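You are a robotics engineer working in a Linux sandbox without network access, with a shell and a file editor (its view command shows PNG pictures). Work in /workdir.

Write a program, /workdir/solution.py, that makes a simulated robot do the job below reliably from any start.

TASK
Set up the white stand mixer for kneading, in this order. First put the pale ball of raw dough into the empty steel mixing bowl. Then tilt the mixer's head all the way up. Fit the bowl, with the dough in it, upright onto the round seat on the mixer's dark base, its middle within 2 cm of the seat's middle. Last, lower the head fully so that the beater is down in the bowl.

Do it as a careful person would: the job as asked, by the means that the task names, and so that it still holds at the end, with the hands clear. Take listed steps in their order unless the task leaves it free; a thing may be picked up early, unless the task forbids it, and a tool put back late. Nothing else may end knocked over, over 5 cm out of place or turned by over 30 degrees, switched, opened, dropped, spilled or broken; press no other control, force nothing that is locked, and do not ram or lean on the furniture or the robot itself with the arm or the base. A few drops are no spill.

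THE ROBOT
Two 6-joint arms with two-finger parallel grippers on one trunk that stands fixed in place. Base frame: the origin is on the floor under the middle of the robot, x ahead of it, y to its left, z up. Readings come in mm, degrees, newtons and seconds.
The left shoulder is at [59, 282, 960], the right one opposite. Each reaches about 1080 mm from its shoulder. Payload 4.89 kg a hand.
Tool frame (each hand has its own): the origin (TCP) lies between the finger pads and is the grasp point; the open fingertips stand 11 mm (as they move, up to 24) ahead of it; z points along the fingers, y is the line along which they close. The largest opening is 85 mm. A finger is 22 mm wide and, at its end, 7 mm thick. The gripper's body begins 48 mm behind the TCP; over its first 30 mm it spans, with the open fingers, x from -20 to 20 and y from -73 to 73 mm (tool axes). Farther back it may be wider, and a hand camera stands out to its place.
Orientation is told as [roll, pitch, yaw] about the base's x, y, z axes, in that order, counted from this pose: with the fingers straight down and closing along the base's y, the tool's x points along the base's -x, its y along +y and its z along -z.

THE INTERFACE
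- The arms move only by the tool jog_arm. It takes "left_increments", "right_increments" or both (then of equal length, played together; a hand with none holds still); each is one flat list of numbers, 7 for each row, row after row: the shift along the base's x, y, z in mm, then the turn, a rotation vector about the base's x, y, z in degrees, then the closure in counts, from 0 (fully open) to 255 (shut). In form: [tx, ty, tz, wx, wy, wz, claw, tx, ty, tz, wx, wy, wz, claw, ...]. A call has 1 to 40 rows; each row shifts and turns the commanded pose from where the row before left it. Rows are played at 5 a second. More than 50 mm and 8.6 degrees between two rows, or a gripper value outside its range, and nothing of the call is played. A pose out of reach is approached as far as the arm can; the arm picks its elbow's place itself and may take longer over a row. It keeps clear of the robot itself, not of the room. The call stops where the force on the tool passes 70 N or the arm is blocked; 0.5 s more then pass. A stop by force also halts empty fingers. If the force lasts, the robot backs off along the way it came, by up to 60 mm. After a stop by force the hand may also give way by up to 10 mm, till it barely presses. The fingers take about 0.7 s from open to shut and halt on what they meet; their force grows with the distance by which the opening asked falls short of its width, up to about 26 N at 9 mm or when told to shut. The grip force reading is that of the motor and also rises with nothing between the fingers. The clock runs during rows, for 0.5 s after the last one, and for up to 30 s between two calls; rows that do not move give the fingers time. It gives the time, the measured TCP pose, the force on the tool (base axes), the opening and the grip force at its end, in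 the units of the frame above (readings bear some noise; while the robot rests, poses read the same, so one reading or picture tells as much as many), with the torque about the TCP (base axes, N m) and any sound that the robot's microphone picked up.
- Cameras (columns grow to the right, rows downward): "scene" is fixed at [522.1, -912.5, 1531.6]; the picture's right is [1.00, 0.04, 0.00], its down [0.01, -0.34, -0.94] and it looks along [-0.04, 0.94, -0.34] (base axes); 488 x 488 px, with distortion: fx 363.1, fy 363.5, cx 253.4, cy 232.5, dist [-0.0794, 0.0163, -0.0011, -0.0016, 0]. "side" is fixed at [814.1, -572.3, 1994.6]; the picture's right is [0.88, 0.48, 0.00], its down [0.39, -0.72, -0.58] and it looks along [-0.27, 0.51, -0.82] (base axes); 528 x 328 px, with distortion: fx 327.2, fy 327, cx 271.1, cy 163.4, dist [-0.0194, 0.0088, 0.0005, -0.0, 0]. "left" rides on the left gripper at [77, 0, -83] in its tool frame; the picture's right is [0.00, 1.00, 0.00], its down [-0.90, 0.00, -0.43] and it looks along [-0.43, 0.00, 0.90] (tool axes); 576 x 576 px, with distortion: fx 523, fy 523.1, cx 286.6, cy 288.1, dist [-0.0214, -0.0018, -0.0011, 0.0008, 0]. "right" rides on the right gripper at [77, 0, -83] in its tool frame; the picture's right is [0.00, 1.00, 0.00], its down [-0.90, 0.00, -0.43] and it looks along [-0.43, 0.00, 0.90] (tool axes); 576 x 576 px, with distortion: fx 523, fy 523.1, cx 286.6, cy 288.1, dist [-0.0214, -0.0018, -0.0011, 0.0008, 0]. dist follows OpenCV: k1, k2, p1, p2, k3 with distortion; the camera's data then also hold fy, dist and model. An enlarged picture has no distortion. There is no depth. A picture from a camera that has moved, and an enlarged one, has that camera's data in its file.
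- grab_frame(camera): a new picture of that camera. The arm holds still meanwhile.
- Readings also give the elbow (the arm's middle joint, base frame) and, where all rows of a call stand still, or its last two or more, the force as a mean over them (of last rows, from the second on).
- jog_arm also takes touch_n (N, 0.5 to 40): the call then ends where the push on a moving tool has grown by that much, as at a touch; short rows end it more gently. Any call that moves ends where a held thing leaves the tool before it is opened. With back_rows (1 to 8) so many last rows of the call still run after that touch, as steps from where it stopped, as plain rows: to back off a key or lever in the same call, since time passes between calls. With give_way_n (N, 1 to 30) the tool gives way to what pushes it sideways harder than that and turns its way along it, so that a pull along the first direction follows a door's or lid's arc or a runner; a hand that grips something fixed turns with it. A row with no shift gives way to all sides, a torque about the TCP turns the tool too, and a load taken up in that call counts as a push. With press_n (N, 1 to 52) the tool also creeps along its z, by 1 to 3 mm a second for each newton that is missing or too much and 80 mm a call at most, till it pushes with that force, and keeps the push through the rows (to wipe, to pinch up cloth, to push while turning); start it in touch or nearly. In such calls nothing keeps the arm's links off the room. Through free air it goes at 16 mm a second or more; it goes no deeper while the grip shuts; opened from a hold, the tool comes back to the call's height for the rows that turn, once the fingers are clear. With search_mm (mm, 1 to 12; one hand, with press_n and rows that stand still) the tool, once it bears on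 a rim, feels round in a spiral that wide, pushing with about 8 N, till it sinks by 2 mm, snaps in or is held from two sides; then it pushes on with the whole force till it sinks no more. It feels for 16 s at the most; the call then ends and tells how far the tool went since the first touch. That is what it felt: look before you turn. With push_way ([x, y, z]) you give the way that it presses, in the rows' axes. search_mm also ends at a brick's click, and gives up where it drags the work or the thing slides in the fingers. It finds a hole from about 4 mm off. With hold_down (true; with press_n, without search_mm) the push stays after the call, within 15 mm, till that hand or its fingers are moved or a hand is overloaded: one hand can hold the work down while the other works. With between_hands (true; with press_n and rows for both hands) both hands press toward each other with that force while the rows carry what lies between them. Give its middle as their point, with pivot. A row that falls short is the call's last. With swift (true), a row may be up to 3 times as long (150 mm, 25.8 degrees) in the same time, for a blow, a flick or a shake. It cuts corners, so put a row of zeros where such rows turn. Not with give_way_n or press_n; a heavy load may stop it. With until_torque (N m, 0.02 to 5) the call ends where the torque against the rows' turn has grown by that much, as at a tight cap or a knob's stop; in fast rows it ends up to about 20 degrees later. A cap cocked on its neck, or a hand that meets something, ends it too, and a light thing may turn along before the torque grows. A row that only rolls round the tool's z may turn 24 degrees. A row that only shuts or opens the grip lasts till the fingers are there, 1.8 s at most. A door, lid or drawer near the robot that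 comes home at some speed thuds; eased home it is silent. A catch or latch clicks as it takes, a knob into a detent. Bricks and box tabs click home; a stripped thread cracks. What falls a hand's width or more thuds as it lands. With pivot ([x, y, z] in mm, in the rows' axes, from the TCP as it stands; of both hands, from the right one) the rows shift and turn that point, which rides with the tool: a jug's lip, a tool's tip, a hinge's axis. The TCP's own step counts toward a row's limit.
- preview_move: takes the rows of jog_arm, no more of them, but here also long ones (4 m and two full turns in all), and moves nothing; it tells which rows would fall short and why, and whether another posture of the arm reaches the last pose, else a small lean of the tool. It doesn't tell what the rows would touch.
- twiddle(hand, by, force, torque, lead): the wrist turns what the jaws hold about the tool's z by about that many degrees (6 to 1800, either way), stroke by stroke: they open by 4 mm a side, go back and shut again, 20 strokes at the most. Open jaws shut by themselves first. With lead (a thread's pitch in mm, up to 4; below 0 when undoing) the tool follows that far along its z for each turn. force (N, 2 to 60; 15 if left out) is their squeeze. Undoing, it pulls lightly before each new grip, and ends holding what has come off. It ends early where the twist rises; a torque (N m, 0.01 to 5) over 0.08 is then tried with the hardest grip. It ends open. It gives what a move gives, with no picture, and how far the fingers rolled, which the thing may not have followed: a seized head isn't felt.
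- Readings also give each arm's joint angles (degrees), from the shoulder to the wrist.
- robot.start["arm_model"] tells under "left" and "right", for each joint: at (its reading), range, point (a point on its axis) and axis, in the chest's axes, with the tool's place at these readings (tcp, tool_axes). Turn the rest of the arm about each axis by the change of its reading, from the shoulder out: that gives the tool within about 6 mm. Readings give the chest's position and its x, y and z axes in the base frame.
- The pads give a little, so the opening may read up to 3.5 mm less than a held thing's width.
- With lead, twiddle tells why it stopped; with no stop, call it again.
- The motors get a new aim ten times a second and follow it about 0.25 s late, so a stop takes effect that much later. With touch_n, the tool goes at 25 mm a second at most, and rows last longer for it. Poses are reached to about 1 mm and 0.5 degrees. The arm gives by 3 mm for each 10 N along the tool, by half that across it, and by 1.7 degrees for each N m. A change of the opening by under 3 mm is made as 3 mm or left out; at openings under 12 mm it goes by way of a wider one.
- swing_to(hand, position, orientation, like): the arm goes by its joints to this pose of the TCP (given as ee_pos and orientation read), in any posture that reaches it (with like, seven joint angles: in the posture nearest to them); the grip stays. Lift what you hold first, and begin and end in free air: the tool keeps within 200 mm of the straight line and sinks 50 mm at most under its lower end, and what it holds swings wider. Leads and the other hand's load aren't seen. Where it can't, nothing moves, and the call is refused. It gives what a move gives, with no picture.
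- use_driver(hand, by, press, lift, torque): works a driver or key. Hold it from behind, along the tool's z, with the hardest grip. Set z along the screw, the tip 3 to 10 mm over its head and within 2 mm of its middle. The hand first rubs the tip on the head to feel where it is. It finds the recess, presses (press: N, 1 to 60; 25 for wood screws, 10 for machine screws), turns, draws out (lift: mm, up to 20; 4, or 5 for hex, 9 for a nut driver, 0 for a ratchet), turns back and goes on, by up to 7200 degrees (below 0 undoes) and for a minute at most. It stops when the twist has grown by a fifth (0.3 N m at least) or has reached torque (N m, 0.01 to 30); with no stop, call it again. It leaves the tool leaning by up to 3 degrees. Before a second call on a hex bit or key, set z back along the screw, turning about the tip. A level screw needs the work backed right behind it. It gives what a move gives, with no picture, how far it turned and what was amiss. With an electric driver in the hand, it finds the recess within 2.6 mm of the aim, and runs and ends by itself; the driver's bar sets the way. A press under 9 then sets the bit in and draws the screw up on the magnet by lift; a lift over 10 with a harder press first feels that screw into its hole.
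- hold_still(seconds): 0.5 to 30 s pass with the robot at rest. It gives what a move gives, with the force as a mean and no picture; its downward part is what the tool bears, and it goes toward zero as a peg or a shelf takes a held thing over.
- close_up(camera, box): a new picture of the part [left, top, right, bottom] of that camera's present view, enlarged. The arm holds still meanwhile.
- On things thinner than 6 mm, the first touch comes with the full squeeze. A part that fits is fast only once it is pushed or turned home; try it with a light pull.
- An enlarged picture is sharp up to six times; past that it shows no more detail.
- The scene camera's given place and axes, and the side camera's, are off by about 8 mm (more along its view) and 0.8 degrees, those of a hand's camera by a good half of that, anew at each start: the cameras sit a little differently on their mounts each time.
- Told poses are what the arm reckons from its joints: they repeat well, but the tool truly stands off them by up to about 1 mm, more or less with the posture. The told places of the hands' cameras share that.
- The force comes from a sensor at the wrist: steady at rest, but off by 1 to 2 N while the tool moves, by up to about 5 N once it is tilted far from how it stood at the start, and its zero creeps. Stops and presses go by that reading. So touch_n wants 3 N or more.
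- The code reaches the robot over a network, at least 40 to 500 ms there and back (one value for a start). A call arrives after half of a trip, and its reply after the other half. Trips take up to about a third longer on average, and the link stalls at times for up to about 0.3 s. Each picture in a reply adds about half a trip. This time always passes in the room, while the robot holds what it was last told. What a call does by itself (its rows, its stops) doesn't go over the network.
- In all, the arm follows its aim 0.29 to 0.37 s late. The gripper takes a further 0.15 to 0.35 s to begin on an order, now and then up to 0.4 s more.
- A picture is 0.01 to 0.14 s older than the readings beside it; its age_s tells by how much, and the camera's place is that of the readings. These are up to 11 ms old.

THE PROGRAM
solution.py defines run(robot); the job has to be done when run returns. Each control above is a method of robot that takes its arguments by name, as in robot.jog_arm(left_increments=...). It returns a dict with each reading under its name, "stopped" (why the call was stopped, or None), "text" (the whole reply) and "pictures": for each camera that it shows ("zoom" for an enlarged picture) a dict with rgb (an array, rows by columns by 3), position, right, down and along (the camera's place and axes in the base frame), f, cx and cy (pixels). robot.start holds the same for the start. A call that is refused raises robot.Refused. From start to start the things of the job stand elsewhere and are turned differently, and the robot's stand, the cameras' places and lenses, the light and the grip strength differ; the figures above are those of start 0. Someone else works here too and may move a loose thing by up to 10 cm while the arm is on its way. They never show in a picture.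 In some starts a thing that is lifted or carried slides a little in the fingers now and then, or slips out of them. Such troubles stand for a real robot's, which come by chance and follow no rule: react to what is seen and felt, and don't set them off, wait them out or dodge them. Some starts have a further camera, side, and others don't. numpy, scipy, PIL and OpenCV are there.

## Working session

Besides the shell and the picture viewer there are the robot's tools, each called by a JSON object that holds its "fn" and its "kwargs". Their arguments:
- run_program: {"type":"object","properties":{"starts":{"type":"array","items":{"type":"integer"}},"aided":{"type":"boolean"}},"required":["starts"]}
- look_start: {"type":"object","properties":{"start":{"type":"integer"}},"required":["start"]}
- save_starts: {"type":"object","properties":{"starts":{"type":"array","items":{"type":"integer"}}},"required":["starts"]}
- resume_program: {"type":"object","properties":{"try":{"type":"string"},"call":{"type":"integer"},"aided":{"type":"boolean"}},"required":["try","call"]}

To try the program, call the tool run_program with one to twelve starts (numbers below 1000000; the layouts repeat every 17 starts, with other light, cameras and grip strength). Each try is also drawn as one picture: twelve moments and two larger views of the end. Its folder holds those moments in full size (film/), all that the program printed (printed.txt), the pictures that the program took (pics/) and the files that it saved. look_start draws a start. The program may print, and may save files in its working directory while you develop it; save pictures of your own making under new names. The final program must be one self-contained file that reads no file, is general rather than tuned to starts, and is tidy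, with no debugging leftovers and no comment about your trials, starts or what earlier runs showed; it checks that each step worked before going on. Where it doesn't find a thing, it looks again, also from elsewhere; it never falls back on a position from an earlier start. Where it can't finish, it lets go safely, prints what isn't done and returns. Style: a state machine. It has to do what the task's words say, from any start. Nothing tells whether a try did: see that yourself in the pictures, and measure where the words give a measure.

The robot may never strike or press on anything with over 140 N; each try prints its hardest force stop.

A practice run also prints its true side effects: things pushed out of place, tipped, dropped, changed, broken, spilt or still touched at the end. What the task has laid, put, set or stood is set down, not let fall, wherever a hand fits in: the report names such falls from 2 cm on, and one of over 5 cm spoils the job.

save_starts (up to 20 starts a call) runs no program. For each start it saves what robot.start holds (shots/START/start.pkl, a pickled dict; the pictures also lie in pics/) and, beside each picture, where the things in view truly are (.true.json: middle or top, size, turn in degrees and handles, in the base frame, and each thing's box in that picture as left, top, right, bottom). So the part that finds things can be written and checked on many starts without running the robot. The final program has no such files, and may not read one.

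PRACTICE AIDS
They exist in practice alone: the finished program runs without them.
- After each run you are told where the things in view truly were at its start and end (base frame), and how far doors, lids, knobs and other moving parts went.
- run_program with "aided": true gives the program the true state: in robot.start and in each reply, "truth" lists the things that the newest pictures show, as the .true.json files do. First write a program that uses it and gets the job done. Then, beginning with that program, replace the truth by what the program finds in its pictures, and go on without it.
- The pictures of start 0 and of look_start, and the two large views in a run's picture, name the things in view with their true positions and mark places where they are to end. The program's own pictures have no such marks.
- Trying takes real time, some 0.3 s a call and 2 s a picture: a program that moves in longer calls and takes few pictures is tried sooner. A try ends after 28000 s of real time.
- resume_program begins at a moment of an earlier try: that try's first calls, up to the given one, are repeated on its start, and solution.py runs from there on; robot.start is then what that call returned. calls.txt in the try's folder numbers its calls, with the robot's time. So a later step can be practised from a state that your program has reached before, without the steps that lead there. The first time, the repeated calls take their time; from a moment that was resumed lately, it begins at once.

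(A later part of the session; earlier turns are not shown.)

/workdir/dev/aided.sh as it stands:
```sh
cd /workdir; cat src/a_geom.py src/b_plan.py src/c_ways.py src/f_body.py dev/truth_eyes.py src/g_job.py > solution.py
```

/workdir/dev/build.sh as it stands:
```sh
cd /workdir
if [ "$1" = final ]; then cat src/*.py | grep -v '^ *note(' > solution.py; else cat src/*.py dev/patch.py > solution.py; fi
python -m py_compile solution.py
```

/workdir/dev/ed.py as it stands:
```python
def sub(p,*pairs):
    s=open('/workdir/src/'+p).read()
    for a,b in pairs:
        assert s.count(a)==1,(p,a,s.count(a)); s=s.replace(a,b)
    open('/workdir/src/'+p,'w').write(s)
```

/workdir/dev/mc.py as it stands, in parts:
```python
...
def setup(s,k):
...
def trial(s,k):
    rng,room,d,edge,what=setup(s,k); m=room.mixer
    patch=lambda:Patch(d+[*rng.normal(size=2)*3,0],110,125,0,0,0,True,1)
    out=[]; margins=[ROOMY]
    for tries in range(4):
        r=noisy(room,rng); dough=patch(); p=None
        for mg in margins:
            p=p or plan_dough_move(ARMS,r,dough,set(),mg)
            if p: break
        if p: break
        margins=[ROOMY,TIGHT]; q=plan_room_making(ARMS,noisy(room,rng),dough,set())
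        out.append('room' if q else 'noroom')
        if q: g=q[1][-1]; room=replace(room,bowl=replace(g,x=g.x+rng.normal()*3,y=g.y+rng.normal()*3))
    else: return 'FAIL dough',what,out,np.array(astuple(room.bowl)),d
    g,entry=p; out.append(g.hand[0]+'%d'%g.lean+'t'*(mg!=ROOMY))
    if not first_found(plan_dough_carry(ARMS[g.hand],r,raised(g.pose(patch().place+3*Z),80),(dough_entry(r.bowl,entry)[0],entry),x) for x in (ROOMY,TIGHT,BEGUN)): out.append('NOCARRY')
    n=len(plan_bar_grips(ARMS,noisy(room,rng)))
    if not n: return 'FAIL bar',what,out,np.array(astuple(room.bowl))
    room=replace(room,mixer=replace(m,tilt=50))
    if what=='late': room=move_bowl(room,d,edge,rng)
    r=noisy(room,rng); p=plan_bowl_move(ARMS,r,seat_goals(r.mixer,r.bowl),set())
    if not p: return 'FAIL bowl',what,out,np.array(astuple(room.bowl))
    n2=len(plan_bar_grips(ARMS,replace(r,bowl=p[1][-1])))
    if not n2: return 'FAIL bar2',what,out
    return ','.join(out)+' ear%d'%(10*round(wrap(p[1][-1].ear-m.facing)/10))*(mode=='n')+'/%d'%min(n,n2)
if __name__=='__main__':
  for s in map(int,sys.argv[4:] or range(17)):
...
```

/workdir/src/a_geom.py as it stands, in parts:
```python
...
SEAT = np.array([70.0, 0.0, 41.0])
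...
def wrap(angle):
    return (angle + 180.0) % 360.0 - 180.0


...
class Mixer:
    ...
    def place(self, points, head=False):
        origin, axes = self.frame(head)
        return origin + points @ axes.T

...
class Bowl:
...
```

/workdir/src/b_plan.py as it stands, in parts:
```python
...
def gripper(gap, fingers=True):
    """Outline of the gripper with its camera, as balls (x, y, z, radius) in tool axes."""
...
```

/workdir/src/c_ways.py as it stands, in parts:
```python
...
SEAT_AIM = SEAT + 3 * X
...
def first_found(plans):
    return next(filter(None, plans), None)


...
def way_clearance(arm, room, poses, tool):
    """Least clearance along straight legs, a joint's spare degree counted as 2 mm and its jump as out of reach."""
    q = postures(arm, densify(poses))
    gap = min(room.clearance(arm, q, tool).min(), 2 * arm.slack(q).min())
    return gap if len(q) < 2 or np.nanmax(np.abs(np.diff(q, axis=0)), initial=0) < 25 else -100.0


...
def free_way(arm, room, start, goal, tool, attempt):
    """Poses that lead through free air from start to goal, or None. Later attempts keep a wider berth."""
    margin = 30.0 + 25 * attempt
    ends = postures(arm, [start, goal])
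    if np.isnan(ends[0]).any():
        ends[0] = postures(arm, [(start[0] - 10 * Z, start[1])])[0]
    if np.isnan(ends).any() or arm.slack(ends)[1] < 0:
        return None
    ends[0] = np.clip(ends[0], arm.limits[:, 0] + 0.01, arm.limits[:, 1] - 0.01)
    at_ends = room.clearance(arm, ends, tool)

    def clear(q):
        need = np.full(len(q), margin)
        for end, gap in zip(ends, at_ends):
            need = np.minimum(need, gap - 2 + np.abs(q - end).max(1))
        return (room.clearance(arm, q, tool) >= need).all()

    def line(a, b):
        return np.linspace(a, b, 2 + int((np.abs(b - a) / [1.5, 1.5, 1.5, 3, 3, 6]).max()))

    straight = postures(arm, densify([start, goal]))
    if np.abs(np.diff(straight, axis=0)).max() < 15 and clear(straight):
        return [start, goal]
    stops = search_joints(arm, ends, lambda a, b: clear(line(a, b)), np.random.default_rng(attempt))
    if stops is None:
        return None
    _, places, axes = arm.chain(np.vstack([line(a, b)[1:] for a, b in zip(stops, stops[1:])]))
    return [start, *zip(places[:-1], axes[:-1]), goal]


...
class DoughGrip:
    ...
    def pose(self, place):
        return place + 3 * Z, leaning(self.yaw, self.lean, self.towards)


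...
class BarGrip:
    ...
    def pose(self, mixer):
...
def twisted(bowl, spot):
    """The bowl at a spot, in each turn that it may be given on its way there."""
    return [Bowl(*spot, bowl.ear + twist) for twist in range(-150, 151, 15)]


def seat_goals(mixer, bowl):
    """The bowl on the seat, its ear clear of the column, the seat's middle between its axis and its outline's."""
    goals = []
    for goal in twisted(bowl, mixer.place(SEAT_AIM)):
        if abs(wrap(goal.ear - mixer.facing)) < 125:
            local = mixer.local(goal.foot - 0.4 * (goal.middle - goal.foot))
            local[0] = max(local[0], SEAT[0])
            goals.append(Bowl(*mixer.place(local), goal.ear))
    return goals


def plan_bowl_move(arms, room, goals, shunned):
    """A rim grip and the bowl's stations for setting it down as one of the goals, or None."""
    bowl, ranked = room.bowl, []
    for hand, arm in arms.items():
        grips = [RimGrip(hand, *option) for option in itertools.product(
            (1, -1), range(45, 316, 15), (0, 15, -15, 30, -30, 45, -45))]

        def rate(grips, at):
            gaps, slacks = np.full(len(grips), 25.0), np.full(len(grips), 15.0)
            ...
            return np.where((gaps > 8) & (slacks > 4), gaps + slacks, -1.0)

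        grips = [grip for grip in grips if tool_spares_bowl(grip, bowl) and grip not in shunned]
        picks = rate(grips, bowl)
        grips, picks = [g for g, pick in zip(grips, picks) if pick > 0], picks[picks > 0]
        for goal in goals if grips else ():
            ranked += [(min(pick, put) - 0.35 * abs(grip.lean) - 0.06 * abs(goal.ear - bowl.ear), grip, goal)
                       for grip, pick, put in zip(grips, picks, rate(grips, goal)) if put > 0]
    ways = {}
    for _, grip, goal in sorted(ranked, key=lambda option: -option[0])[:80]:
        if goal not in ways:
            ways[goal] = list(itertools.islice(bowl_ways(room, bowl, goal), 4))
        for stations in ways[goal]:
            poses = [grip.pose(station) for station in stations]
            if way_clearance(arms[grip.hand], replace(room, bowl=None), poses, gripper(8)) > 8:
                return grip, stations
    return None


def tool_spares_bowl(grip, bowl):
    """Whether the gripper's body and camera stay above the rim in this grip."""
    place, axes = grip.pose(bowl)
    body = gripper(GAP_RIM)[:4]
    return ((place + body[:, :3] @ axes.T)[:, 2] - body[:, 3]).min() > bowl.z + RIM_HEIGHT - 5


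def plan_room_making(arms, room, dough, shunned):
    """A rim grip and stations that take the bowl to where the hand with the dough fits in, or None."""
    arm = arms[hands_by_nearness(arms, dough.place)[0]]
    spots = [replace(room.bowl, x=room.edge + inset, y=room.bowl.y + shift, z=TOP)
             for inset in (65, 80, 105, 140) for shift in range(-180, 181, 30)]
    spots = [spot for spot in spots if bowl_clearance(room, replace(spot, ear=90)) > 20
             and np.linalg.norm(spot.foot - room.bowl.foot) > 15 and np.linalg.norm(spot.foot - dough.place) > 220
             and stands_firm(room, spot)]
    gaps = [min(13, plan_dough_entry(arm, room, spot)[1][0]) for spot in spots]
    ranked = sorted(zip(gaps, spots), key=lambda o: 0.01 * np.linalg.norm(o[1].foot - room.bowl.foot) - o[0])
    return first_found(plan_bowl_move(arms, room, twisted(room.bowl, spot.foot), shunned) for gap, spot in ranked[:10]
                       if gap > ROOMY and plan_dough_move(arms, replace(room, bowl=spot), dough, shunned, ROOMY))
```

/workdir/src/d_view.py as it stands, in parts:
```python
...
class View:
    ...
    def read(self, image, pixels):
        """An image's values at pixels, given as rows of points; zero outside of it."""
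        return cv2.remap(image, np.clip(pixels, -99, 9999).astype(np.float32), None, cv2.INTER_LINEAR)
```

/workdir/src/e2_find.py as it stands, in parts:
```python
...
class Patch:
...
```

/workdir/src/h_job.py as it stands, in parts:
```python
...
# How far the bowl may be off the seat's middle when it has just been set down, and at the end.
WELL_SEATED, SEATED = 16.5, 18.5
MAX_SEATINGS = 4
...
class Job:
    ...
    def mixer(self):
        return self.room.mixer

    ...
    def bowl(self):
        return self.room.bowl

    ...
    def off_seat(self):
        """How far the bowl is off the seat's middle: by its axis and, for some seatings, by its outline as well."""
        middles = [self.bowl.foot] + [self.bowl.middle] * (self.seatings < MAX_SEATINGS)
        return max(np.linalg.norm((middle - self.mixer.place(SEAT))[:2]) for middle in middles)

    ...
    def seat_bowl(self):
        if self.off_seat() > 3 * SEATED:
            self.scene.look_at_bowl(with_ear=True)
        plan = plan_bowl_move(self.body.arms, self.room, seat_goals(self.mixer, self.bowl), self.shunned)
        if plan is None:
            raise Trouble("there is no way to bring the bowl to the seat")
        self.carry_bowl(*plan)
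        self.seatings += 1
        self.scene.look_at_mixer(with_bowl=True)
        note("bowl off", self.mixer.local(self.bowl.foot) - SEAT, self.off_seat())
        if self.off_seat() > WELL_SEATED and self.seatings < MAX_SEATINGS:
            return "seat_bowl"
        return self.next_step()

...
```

```bash
cd /workdir && for s in 123463 123453 123464 123459; do echo "== $s"; grep -v -E "^  tilt|^check mixer|^ear|^BarGrip|^follow dough|dough weight|dough down|moved ball" runs/021_start$s/log.txt | sed -n '/STATE seat_bowl/,$p' | sed 's/stopped in row//; s/the force on the tool change[d ]*//; s/  */ /g' | cut -c1-150; done
```

```text
== 123463
STATE seat_bowl 206.1
settled err m[-0.1 0.1 -0.1 0.1] b[ 0. 0.7 0. 118. ] 
RimGrip(hand='left', flip=1, around=165, lean=30) [ 745.4 -171.9 951. 30. ]
follow bowl [-1.1 0.1 0. ]
bowl weight 9.5 6.4 40.8 [0.07, 0.98, 0.02]
 moved mixer bowl [762.0, 126.0, 985.0] [754.0, -157.0, 1048.0] 34.0 2 shot 19
STOP 7 (left hand): [ 649.2 -196.7 1080.6] [ 650.8 -197.3 1062. ] [ 1.1 0.5 -9.2] 6.0
 set down 4 [ 649. -196.8 1078.2] [-1.2 -0.5 0.8] [0.23, 0.61, 0.05] 6.0
 moved mixer bowl [754.0, -157.0, 1048.0] [754.0, -157.0, 1026.0] 33.0 0 shot 20
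settled err m[-0.1 -0.4 0.1 0.1] b[ 0.6 -0. 0. -3.3] 
bowl off [14.7 3.7 0. ] 15.2
STATE lower_head 289.2
follow bowl [-0. -2.1 0. ]
 moved mixer bowl [754.0, -157.0, 1026.0] [772.0, -161.0, 1026.0] 36.0 0 shot 24
settled err m[-0. 0.6 -0.2 -0. ] b[ 1. -1. 0. -5.5] 
bowl off [-4.9 1. 0. ] 20.4
STATE raise_head 392.0
settled err m[-0.3 0.6 -0.2 0. ] b[ 1. -1. 0. -5.5] 
settled err m[-0. -0.2 -0. 0.1] b[ 1. -1. 0. -5.5] 
STATE seat_bowl 496.3
RimGrip(hand='right', flip=-1, around=195, lean=-30) [ 745.4 -172.3 951. 30. ]
follow bowl [0.1 0.3 0. ]
bowl weight 10.4 4.8 38.3 [-0.65, 0.67, -0.03]
 moved mixer bowl [772.0, -161.0, 1026.0] [765.0, -165.0, 1057.0] 33.0 2 shot 34
STOP 8 (right hand): [ 676.8 -239.3 1074. ] [ 676.2 -241.6 1062. ] [-1. -0.1 -8.6] 4.8
 set down 3 [ 677.8 -240. 1073.3] [-4.2 -1. 0.2] [-0.49, 0.61, 0.01] 4.8
 moved mixer bowl [765.0, -165.0, 1057.0] [765.0, -161.0, 1026.0] 34.0 0 shot 35
settled err m[ 0. -0.1 -0. 0.1] b[ 1. -0.1 0. -4.1] 
bowl off [2.6 2.9 0. ] 14.2
STATE lower_head 552.6
MISS 4.1 [ 735.6 -156.1 1463.8] [ 733.3 -159.5 1464. ] [ 0.7 0.2 -0.4] [22.7, 24.7, 0.0, 36.8, 104.8, 128.5, 123.8] 
follow bowl [-0.2 -1. 0. ]
settled err m[ 0.2 0.7 -0.2 0.1] b[ 1.1 -0.3 0. -5.5] 
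bowl off [-7.1 1.4 0. ] 21.8
STATE raise_head 652.5
settled err m[-0. 0.7 -0.2 0.1] b[ 1.1 -0.3 0. -5.5] 
settled err m[-0.1 -0.3 -0.1 0.1] b[ 1.1 -0.3 0. -5.5] 
STATE seat_bowl 757.2
RimGrip(hand='right', flip=-1, around=195, lean=-30) [ 745.4 -172.4 951. 30. ]
follow bowl [-0.7 -0.4 0. ]
bowl weight 9.7 4.4 38.9 [-0.63, 0.72, -0.04]
 moved mixer bowl [774.0, -163.0, 1026.0] [762.0, -164.0, 1056.0] 33.0 2 shot 49
STOP 8 (right hand): [ 675.5 -241.6 1074.9] [ 676.1 -241.6 1062. ] [-1.2 0.4 -8.4] 4.4
 set down 2 [ 675.4 -241.3 1074.7] [-3. -1.4 -0.9] [-0.58, 0.6, -0.04] 4.4
 moved mixer bowl [762.0, -164.0, 1056.0] [761.0, -162.0, 1026.0] 35.0 0 shot 50
settled err m[-0.2 -0.2 0. 0.1] b[ 1.1 -0.1 0. -4.8] 
bowl off [5.3 5.4 0. ] 10.7
STATE lower_head 809.0
follow bowl [-0.4 -0.1 0. ]
 moved mixer bowl [761.0, -162.0, 1026.0] [774.0, -164.0, 1026.0] 36.0 0 shot 54
settled err m[-0.4 0.7 -0.1 0.1] b[ 0.3 -0.6 0. -5.8] 
bowl off [-7.6 2.9 0. ] 21.3
STATE raise_head 912.3
settled err m[-0.3 0.6 -0.1 0.1] b[ 0.3 -0.6 0. -5.8] 
MISS 3.7 [ 592. -85. 1243.3] [ 590.7 -88.2 1241.8] [ 0.9 0.6 -0.3] [38.0, 10.6, 0.0, 94.1, 147.4, 144.7, 131.3] 
settled err m[ 0.1 -0.1 -0.1 0.1] b[ 0.3 -0.6 0. -5.8] 
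STATE seat_bowl 1015.9
RimGrip(hand='right', flip=-1, around=195, lean=-30) [ 745.6 -172.1 951. 30. ]
follow bowl [-0.1 -0.3 0. ]
bowl weight 9.9 5.3 39.3 [-0.61, 0.61, -0.09]
 moved mixer bowl [774.0, -164.0, 1026.0] [761.0, -165.0, 1053.0] 33.0 1 shot 64
STOP 8 (right hand): [ 675.3 -240.6 1076.8] [ 676.3 -241.4 1062. ] [-1.3 0.1 -7.9] 5.3
 set down 3 [ 675.6 -241.4 1075.9] [-4.5 -1.4 2.3] [-0.49, 0.33, -0.05] 4.8
 moved mixer bowl [761.0, -165.0, 1053.0] [761.0, -164.0, 1026.0] 35.0 0 shot 65
settled err m[-0.3 -0.3 0.1 0.1] b[ 0.3 0.4 0. -4.8] 
bowl off [5.2 6.9 0. ] 8.6
STATE lower_head 1068.6
follow bowl [ 0.5 -0.5 0. ]
 moved mixer bowl [761.0, -164.0, 1026.0] [773.0, -166.0, 1026.0] 35.0 0 shot 69
settled err m[-0.3 0.8 -0.2 0. ] b[ 1. 0.1 0. -4.8] 
bowl off [-7.6 4. 0. ] 8.6
== 123453
STATE seat_bowl 251.9
settled err m[-0.1 -0.4 0. 0. ] b[-0.1 0.7 0. 0.6] 
RimGrip(hand='left', flip=-1, around=195, lean=-30) [694.1 -93.2 951. -63. ]
follow bowl [-2.1 -6.1 0. ]
bowl weight 9.9 4.4 34.0 [-0.23, 0.98, 0.03]
 moved mixer bowl [620.0, 176.0, 985.0] [701.0, -107.0, 1043.0] -63.0 2 shot 28
STOP 6 (left hand): [ 626.9 -20.4 1085.2] [ 628.5 -20.4 1062. ] [-0.4 -0.4 -6.8] 4.0
 set down 3 [ 627. -20.7 1083.8] [-2.5 0.6 -0.1] [0.38, 0.46, -0.07] 3.6
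 moved mixer bowl [701.0, -107.0, 1043.0] [708.0, -106.0, 1026.0] -58.0 0 shot 29
settled err m[ 0.3 -0.4 -0.2 0.1] b[ 0.4 -0.3 0. -4.4] 
bowl off [ 2.4 -8.8 0. ] 9.5
STATE lower_head 319.5
follow bowl [1.1 1.3 0. ]
settled err m[-0. -0.7 0. -0.1] b[ 1.2 -0.8 0. -4.8] 
bowl off [-8.7 -7.5 0. ] 19.6
STATE raise_head 406.1
settled err m[ 0.3 -0.6 -0.1 -0.1] b[ 1.2 -0.8 0. -4.8] 
settled err m[-0.1 -0.8 -0.1 0.1] b[ 1.2 -0.8 0. -4.8] 
STATE seat_bowl 494.6
RimGrip(hand='left', flip=1, around=180, lean=15) [695.8 -92.9 951. -78. ]
follow bowl [-0.4 0. 0. ]
bowl weight 10.4 6.8 36.6 [0.74, 0.44, 0.01]
 moved mixer bowl [718.0, -108.0, 1026.0] [708.0, -102.0, 1044.0] -69.0 4 shot 43
STOP 6 (left hand): [ 673.7 3.7 1087. ] [ 675.5 3. 1062. ] [ 0.1 0.5 -9.1] 6.4
 set down 9 [ 674.9 2.8 1078.1] [1.1 0.7 2.3] [0.15, 0.03, 0.09] 6.0
 moved mixer bowl [708.0, -102.0, 1044.0] [707.0, -106.0, 1026.0] -70.0 0 shot 44
settled err m[ 0.6 -0.6 -0.2 0.1] b[ 1. -0.8 0. -7.9] 
bowl off [ 0. -10.3 0. ] 10.3
STATE lower_head 547.5
follow bowl [ 1.6 -0.5 0. ]
settled err m[ 0.3 -0.5 -0. -0. ] b[ 1.6 -1.7 0. -8.9] 
bowl off [-9.8 -7.9 0. ] 17.4
== 123464
STATE seat_bowl 183.3
settled err m[ 0.1 0.1 -0. 0.1] b[-0.9 1.2 0. 0. ] 
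RimGrip(hand='left', flip=-1, around=195, lean=-30) [ 831.5 -110.6 951. -60. ]
follow bowl [ 0.4 -4.4 0. ]
bowl weight 10.0 6.5 29.8 [-0.33, 0.98, 0.05]
STOP 5 (left hand): [ 542.2 136.2 1067. ] [ 762.2 -41.3 1105. ] [ 0.8 0.4 -5.3] 15.5
TROUBLE the left hand stopped on its way: 5 (left hand): by as much as was asked; the commanded pose now lies on the row's line, as far along as the t
STOP 7 (left hand): [ 541.8 136.4 1042.9] [542.2 136.2 985. ] [ 0.1 0.4 -8.1] 5.2
 set down 4 [ 541.2 135.7 1040.7] [-2.5 0.7 1. ] [-0.42, 0.63, -0.01] 4.8
STATE survey 236.1
 moved mixer bowl [644.0, 170.0, 985.0] [656.0, 150.0, 985.0] -4.0 0 shot 19
settled err m[ 0.9 -0.3 -0. 0.2] b[1. 0.5 0. 4.1] 
survey err m[ 0.9 -0.3 -0. 0.2] b[1. 0.5 0. 4.1] None True
STATE seat_bowl 252.4
settled err m[ 0.9 -0.3 -0. 0.2] b[-1.5 0.9 0. 4.1] 
RimGrip(hand='right', flip=-1, around=195, lean=-30) [ 832.6 -110.9 951. -63. ]
follow bowl [ 1.9 -0.6 0. ]
bowl weight 9.7 7.2 29.5 [-0.04, 0.88, -0.02]
STOP 16 (right hand): [ 625.4 87.5 1108.9] [ 767. -38. 1105.] [ 1.3 -1.1 -1.1] 2.8
TROUBLE the right hand stopped on its way: 16 (right hand): by as much as was asked; the commanded pose now lies on the row's line, as far along as th
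STOP 3 (right hand): [ 590.9 103.5 1099.1] [591.8 103.1 985. ] [ 1.2 -0.4 -1.2] 2.8
STOP 2 (right hand): [ 590.5 102.6 1083.6] [591.8 103.1 985. ] [-0.6 0. -0.6] 2.8
 set down 4 [ 590.4 102.7 1083.7] [-1.2 1. 10.2] [0.05, 0.03, 0.05] 2.8
STATE survey 326.9
 moved mixer bowl [656.0, 150.0, 985.0] [699.0, 61.0, 985.0] -32.0 0 shot 27
settled err m[ 0.8 -0.1 -0. 0.2] b[ 0.5 -0.7 0. 29.3] 
survey err m[ 0.8 -0.1 -0. 0.2] b[ 0.5 -0.7 0. -0.7] None True
STATE seat_bowl 343.8
settled err m[ 0.8 -0.1 -0. 0.2] b[ 0.1 0.6 0. -0.7] 
RimGrip(hand='right', flip=-1, around=210, lean=-30) [ 832.5 -110.7 951. -63. ]
follow bowl [ 0.8 -0.8 0. ]
bowl weight 10.1 7.2 29.4 [0.1, 0.86, -0.01]
 moved mixer bowl [699.0, 61.0, 985.0] [837.0, -125.0, 1041.0] -64.0 5 shot 35
STOP 6 (right hand): [ 749.7 -57.2 1088.3] [ 750.3 -57.3 1062. ] [ 1. 0. -9.2] 6.8
 set down 7 [ 748.8 -56.7 1080.4] [0. 2.1 0.2] [-0.04, 0.49, 0.16] 6.0
 moved mixer bowl [837.0, -125.0, 1041.0] [837.0, -129.0, 1026.0] -63.0 0 shot 36
settled err m[ 0.5 0. -0.1 0. ] b[ 1.2 0.5 0. -0.3] 
bowl off [ 8.7 -4.7 0. ] 11.4
STATE lower_head 429.1
follow bowl [0.2 2.6 0. ]
settled err m[ 0.4 0.1 -0.1 0. ] b[ 1.4 0.6 0. -0.7] 
bowl off [ 1.5 -3.6 0. ] 14.1
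== 123459
STATE seat_bowl 192.7
settled err m[ 0.9 -1.5 0.4 0.1] b[ 0.9 -0.7 0. 0. ] 
RimGrip(hand='right', flip=-1, around=165, lean=-30) [912.8 -45.8 951. 0. ]
follow bowl [0.1 1.1 0. ]
bowl weight 10.6 6.0 36.2 [0.2, 0.9, -0.03]
STOP 7 (right hand): the held thing left the tool; the commanded pose is now the measured one [ 595.8 74.8 1088.6] [ 818.2 -20.4 1105. ] [-0.6 1.1 0.2
TROUBLE the right hand stopped on its way: 7 (right hand): the held thing left the tool; the commanded pose is now the measured one 238.2
STATE survey 243.7
 moved mixer bowl [649.0, 76.0, 985.0] [705.0, 73.0, 985.0] 5.0 0 shot 19
settled err m[ 2.5 -1.4 0.5 0. ] b[ 1.6 -1.2 0. -5.7] 
survey err m[ 2.5 -1.4 0.5 0. ] b[ 1.6 -1.2 0. -74.7] None True
STATE seat_bowl 261.5
settled err m[ 2.5 -1.4 0.5 0. ] b[ 2.1 -0.2 0. -74.7] 
RimGrip(hand='right', flip=-1, around=180, lean=-30) [914.6 -43.8 951. -15. ]
follow bowl [-1.5 0.9 0. ]
bowl weight 10.1 7.5 37.0 [0.0, 0.96, -0.01]
 moved mixer bowl [705.0, 73.0, 985.0] [925.0, -53.0, 1046.0] -14.0 4 shot 27
STOP 7 (right hand): [ 819.1 -18.4 1082.5] [ 820. -18.4 1062. ] [ 0.1 1.1 -8.7] 7.2
 set down 5 [ 818.1 -18.7 1078.6] [-2.1 1.8 0.3] [-0.4, 0.42, -0.12] 6.9
 moved mixer bowl [925.0, -53.0, 1046.0] [928.0, -51.0, 1026.0] -11.0 0 shot 28
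settled err m[ 0.8 -1.6 0.4 0. ] b[-1.5 -3.2 0. -3.7] 
bowl off [-2.2 11.2 0. ] 11.4
STATE lower_head 347.5
follow bowl [-0.9 3.4 0. ]
settled err m[ 1.4 -0.7 0.2 0.1] b[ 0.3 -2.3 0. -4.1] 
bowl off [-4.3 9.6 0. ] 11.5
```

```bash
cd /workdir && python dev/seat.py 021; grep -h "follow bowl" -A1 runs/021_start123455/log.txt runs/021_start3030/log.txt | cut -c1-120
```

```text
021_start123453   16 l  180  15 | place err: mixer  -2.6 -10.7  grip   8.7  -6.7 | drag  -8.8   1.6 | end  -8.4  -9.0  ear  -4.7  11.5 tilt 0.4
021_start123455   1 r  195  30 | place err: mixer   3.4  -8.9  grip   9.5   0.6 | drag  -8.5   0.1 | end  -2.2  -8.9  ear  -8.9   2.2 tilt 0.5
021_start123459   5 r  180 -30 | place err: mixer  -3.6   9.4  grip   8.8   5.0 | drag  -2.1  -0.7 | end  -2.7   8.7  ear  -8.2  -4.0 tilt 0.4
021_start123462   8 l  135 -30 | place err: mixer   0.7   7.4  grip   5.1   5.4 | drag  -8.8  -3.0 | end  -5.1   4.4  ear  -3.9  -5.5 tilt 0.5
021_start123463   9 r  195 -30 | place err: mixer   2.5   7.8  grip   8.2  -0.5 | drag -11.6  -4.1 | end  -6.1   3.7  ear  -0.3  -7.2 tilt 0.3
021_start123464   10 r  210 -30 | place err: mixer   6.4  -4.3  grip   7.7  -0.1 | drag  -6.9   1.1 | end   2.5  -3.2  ear  -4.0  -0.7 tilt 0.3
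021_start123466   12 r  195 -30 | place err: mixer  12.9  -2.5  grip  10.3   8.1 | drag -16.0  -4.8 | end  -0.1  -7.3  ear  -6.7   2.9 tilt 0.2
021_start3030     4 l  165  30 | place err: mixer   6.2   6.8  grip   9.2   0.6 | drag -12.5  -1.0 | end  -3.3   5.8  ear  -3.4  -5.8 tilt 0.3
follow bowl [-1.8  4.2  0. ]
STOP stopped in row 18 (right hand): the force on the tool change [630.3  55.8 984.6] [631.7  55.8 972. ] [ 0.1 -0.5 -1.
--
follow bowl [-0.6  2.8  0. ]
bowl weight 10.0 7.2 32.3 [-0.4, 0.91, 0.03]
--
follow bowl [0.7 6.5 0. ]
  tilt 50.5 push 1.2 out 0.8 side 0.4 gap 10.9
--
follow bowl [ 3.1 -0.3  0. ]
bowl weight 6.2 5.1 37.6 [0.43, -0.47, 0.0]
--
follow bowl [-1.6 -1.3  0. ]
STOP stopped in row 18 (right hand): the force on the tool change [597.1 224.7 982.5] [599.5 222.7 972. ] [-1.5  1.  -2.
--
follow bowl [-1.  -2.2  0. ]
bowl weight 10.5 4.7 37.3 [0.22, 0.84, 0.09]
--
follow bowl [-2.2 -3.7  0. ]
  tilt 49.8 push -0.8 out 0.8 side 0.4 gap 10.9
```

```bash
cd /workdir && export OMP_NUM_THREADS=1 && cat > dev/t21.py <<'E'
import sys; sys.argv=['x','7','1','n']+sys.argv[1:]
exec(open('/workdir/dev/mc.py').read().split("if __name__")[0])
for s in map(int,sys.argv[4:]):
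    rng,room,d,edge,_=setup(s,0)
    if s in (4,14,16): room=replace(room,bowl=plan_room_making(ARMS,room,Patch(d,110,125,0,0,0,True,1),set())[1][-1])
    room=replace(room,mixer=replace(room.mixer,tilt=50)); out=[]
    for lim in (125,100,80):
        p=plan_bowl_move(ARMS,room,[g for g in seat_goals(room.mixer,room.bowl) if abs(wrap(g.ear-room.mixer.facing))<lim],set())
        out.append(p and '%s %d/%d ear%d tw%d clr%.0f'%(p[0].hand[0],p[0].around,p[0].lean,wrap(p[1][-1].ear-room.mixer.facing),p[1][-1].ear-room.bowl.ear,way_clearance(ARMS[p[0].hand],replace(room,bowl=None),[p[0].pose(x) for x in p[1]],gripper(8))))
    print(s,*[str(o).ljust(34) for o in out],flush=True)
E
(python dev/t21.py 0 1 2 3 4 5 6 7 8 9 > /tmp/m1.txt 2>&1 & python dev/t21.py 10 11 12 13 14 15 16 > /tmp/m2.txt 2>&1; wait); cat /tmp/m1.txt /tmp/m2.txt
```

```text
0 l 195/30 ear117 tw-60 clr18        l 195/15 ear87 tw-90 clr15         l 210/15 ear72 tw-105 clr14       
1 r 195/30 ear92 tw0 clr23           r 195/30 ear92 tw0 clr23           r 210/30 ear77 tw-15 clr23        
2 r 165/-30 ear-90 tw0 clr25         r 165/-30 ear-90 tw0 clr25         r 150/-30 ear-75 tw15 clr25       
3 r 165/-30 ear-95 tw0 clr21         r 165/-30 ear-95 tw0 clr21         r 135/-15 ear-65 tw30 clr17       
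4 l 165/30 ear-119 tw45 clr17        l 225/30 ear90 tw-105 clr17        l 210/15 ear75 tw-120 clr16       
5 r 165/-30 ear-87 tw0 clr23         r 165/-30 ear-87 tw0 clr23         r 150/-30 ear-72 tw15 clr22       
6 l 150/30 ear-113 tw45 clr17        l 135/30 ear-98 tw60 clr17         l 255/-30 ear66 tw-135 clr15      
7 l 195/-30 ear123 tw-45 clr19       l 225/30 ear93 tw-75 clr16         l 240/30 ear78 tw-90 clr17        
8 l 135/-30 ear-98 tw0 clr13         l 135/-30 ear-98 tw0 clr13         l 105/-30 ear-68 tw30 clr14       
9 l 165/30 ear-123 tw30 clr19        None                               None                              
10 r 210/-30 ear116 tw-60 clr17       r 240/-30 ear86 tw-90 clr15        r 240/-30 ear71 tw-105 clr11      
11 l 165/30 ear119 tw-45 clr25        l 195/30 ear89 tw-75 clr25         l 210/30 ear74 tw-90 clr25        
12 r 195/-30 ear122 tw-60 clr19       r 225/-30 ear92 tw-90 clr17        None                              
13 r 195/30 ear86 tw-15 clr21         r 195/30 ear86 tw-15 clr21         r 210/30 ear71 tw-30 clr20        
14 l 165/30 ear119 tw-60 clr24        l 195/30 ear89 tw-90 clr25         l 210/30 ear74 tw-105 clr25       
15 r 195/-30 ear121 tw-60 clr19       None                               None                              
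16 l 195/-30 ear123 tw-60 clr19       l 225/30 ear93 tw-90 clr16         l 240/30 ear78 tw-105 clr13       
```

```bash
cd /workdir && export OMP_NUM_THREADS=1 && cat > dev/t22.py <<'E'
import sys; sys.argv=['x','7','1','n']+sys.argv[1:]
exec(open('/workdir/dev/mc.py').read().split("if __name__")[0])
import inspect,collections
code=src[src.index('def plan_bowl_move'):src.index('def tool_spares_bowl')].replace('[:80]','[:600]').replace("    ways = {}\n","    ways = {}; print('  ranked',len(ranked),collections.Counter((g.hand,round(o.ear)) for _,g,o in ranked))\n").replace("                return grip, stations\n","                print('  rank',_); return grip, stations\n").replace("    return None\n","    print('  ways',{round(g.ear):len(w) for g,w in ways.items()}); return None\n")
exec(code)
for s in map(int,sys.argv[4:]):
    rng,room,d,edge,_=setup(s,0)
    room=replace(room,mixer=replace(room.mixer,tilt=50)); out=[]
    for lim in (112,100):
        t=time.time()
        p=plan_bowl_move(ARMS,room,[g for g in seat_goals(room.mixer,room.bowl) if abs(wrap(g.ear-room.mixer.facing))<lim],set())
        print(s,lim,p and '%s %d/%d ear%d tw%d clr%.0f'%(p[0].hand[0],p[0].around,p[0].lean,wrap(p[1][-1].ear-room.mixer.facing),p[1][-1].ear-room.bowl.ear,way_clearance(ARMS[p[0].hand],replace(room,bowl=None),[p[0].pose(x) for x in p[1]],gripper(8))),round(time.time()-t))
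E
python dev/t22.py 9 15 | cut -c1-400
```

```text
  ranked 40 Counter({('right', 45): 7, ('right', 60): 7, ('right', 75): 6, ('right', 90): 6, ('left', -120): 3, ('left', -105): 3, ('left', -150): 2, ('left', -135): 2, ('right', 105): 2, ('left', 45): 1, ('right', 120): 1})
  rank 11.44274045308541
9 112 l 165/30 ear-108 tw45 clr8 1
  ranked 29 Counter({('right', 60): 7, ('right', 75): 6, ('right', 90): 6, ('left', -120): 3, ('left', -150): 2, ('left', -135): 2, ('right', 105): 2, ('right', 120): 1})
  ways {60: 4, 75: 4, 90: 4, 105: 4, 120: 4, -120: 4, -135: 4, -150: 4}
9 100 None 2
  ranked 11 Counter({('right', 75): 4, ('right', -75): 3, ('right', 90): 2, ('right', -90): 1, ('right', 105): 1})
  rank 17.544657906554562
15 112 r 210/-30 ear106 tw-75 clr18 1
  ranked 4 Counter({('right', 90): 2, ('right', -90): 1, ('right', 105): 1})
  ways {90: 4, -90: 4, 105: 4}
15 100 None 1
```

```bash
cd /workdir && export OMP_NUM_THREADS=1 && python - <<'E'
import sys; sys.path.insert(0,'dev')
from ed import sub
s=open('src/c_ways.py').read()
a=s.index('def seat_goals'); b=s.index('def plan_bowl_move')
s=s[:a]+s[b:]
open('src/c_ways.py','w').write(s)
sub('c_ways.py',
('''def plan_room_making(''','''def plan_seating(arms, room, shunned):
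    """A rim grip and stations that take the bowl to the seat, its ear well away from the column; or None.

    The seat's middle is to lie between the bowl's axis and the middle of its outline, and so be near to both.
    """
    mixer, goals = room.mixer, []
    for goal in twisted(room.bowl, mixer.place(SEAT_AIM)):
        local = mixer.local(goal.foot - (goal.middle - goal.foot) / 2)
        local[0] = np.clip(local[0], SEAT[0], SEAT_AIM[0] + 3)
        goals.append(Bowl(*mixer.place(local), goal.ear))
    choices = ([goal for goal in goals if abs(wrap(goal.ear - mixer.facing)) < limit] for limit in (100, 112, 125))
    return first_found(plan_bowl_move(arms, room, choice, shunned) for choice in choices)


def plan_room_making('''))
sub('h_job.py',
('plan_bowl_move(self.body.arms, self.room, seat_goals(self.mixer, self.bowl), self.shunned)','plan_seating(self.body.arms, self.room, self.shunned)'),
('''        """How far the bowl is off the seat's middle: by its axis and, for some seatings, by its outline as well."""
        middles = [self.bowl.foot] + [self.bowl.middle] * (self.seatings < MAX_SEATINGS)
''','''        """How far the bowl is off the seat's middle: by its axis and, till it is seated again, by its outline too."""
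        middles = [self.bowl.foot] + [self.bowl.middle] * (self.seatings < 2)
'''),
('WELL_SEATED, SEATED = 16.5, 18.5','WELL_SEATED, SEATED = 16.5, 18.0'))
E
sed -i 's/plan_bowl_move(ARMS,r,seat_goals(r.mixer,r.bowl),set())/plan_seating(ARMS,r,set())/' dev/mc.py
(timeout 550 python dev/mc.py 7 5 n 0 1 2 3 4 5 6 7 8 9 > /tmp/m1.txt 2>&1 & timeout 550 python dev/mc.py 7 5 n 10 11 12 13 14 15 16 > /tmp/m2.txt 2>&1; wait); cat /tmp/m1.txt /tmp/m2.txt; sh dev/build.sh
```

```text
0 {'r0 ear90': 5} minbar 348 17s
1 {'r0 ear90': 5} minbar 134 16s
2 {'r0 ear-90': 5} minbar 76 14s
3 {'r0 ear-100': 5} minbar 76 13s
4 {'room,r0 ear90': 5} minbar 334 64s
5 {'r0 ear-90': 5} minbar 40 15s
6 {'r0 ear-100': 5} minbar 170 15s
7 {'r0 ear90': 5} minbar 312 14s
8 {'r0 ear-100': 5} minbar 24 15s
9 {'r0 ear-110': 5} minbar 194 27s
10 {'r0 ear90': 5} minbar 66 16s
11 {'r0 ear90': 5} minbar 362 15s
12 {'r0 ear90': 5} minbar 12 13s
13 {'r0 ear90': 2, 'r0 ear70': 3} minbar 140 15s
14 {'room,r0 ear90': 5} minbar 358 69s
15 {'r0 ear110': 5} minbar 100 16s
16 {'room,r0 ear90': 5} minbar 306 67s
```

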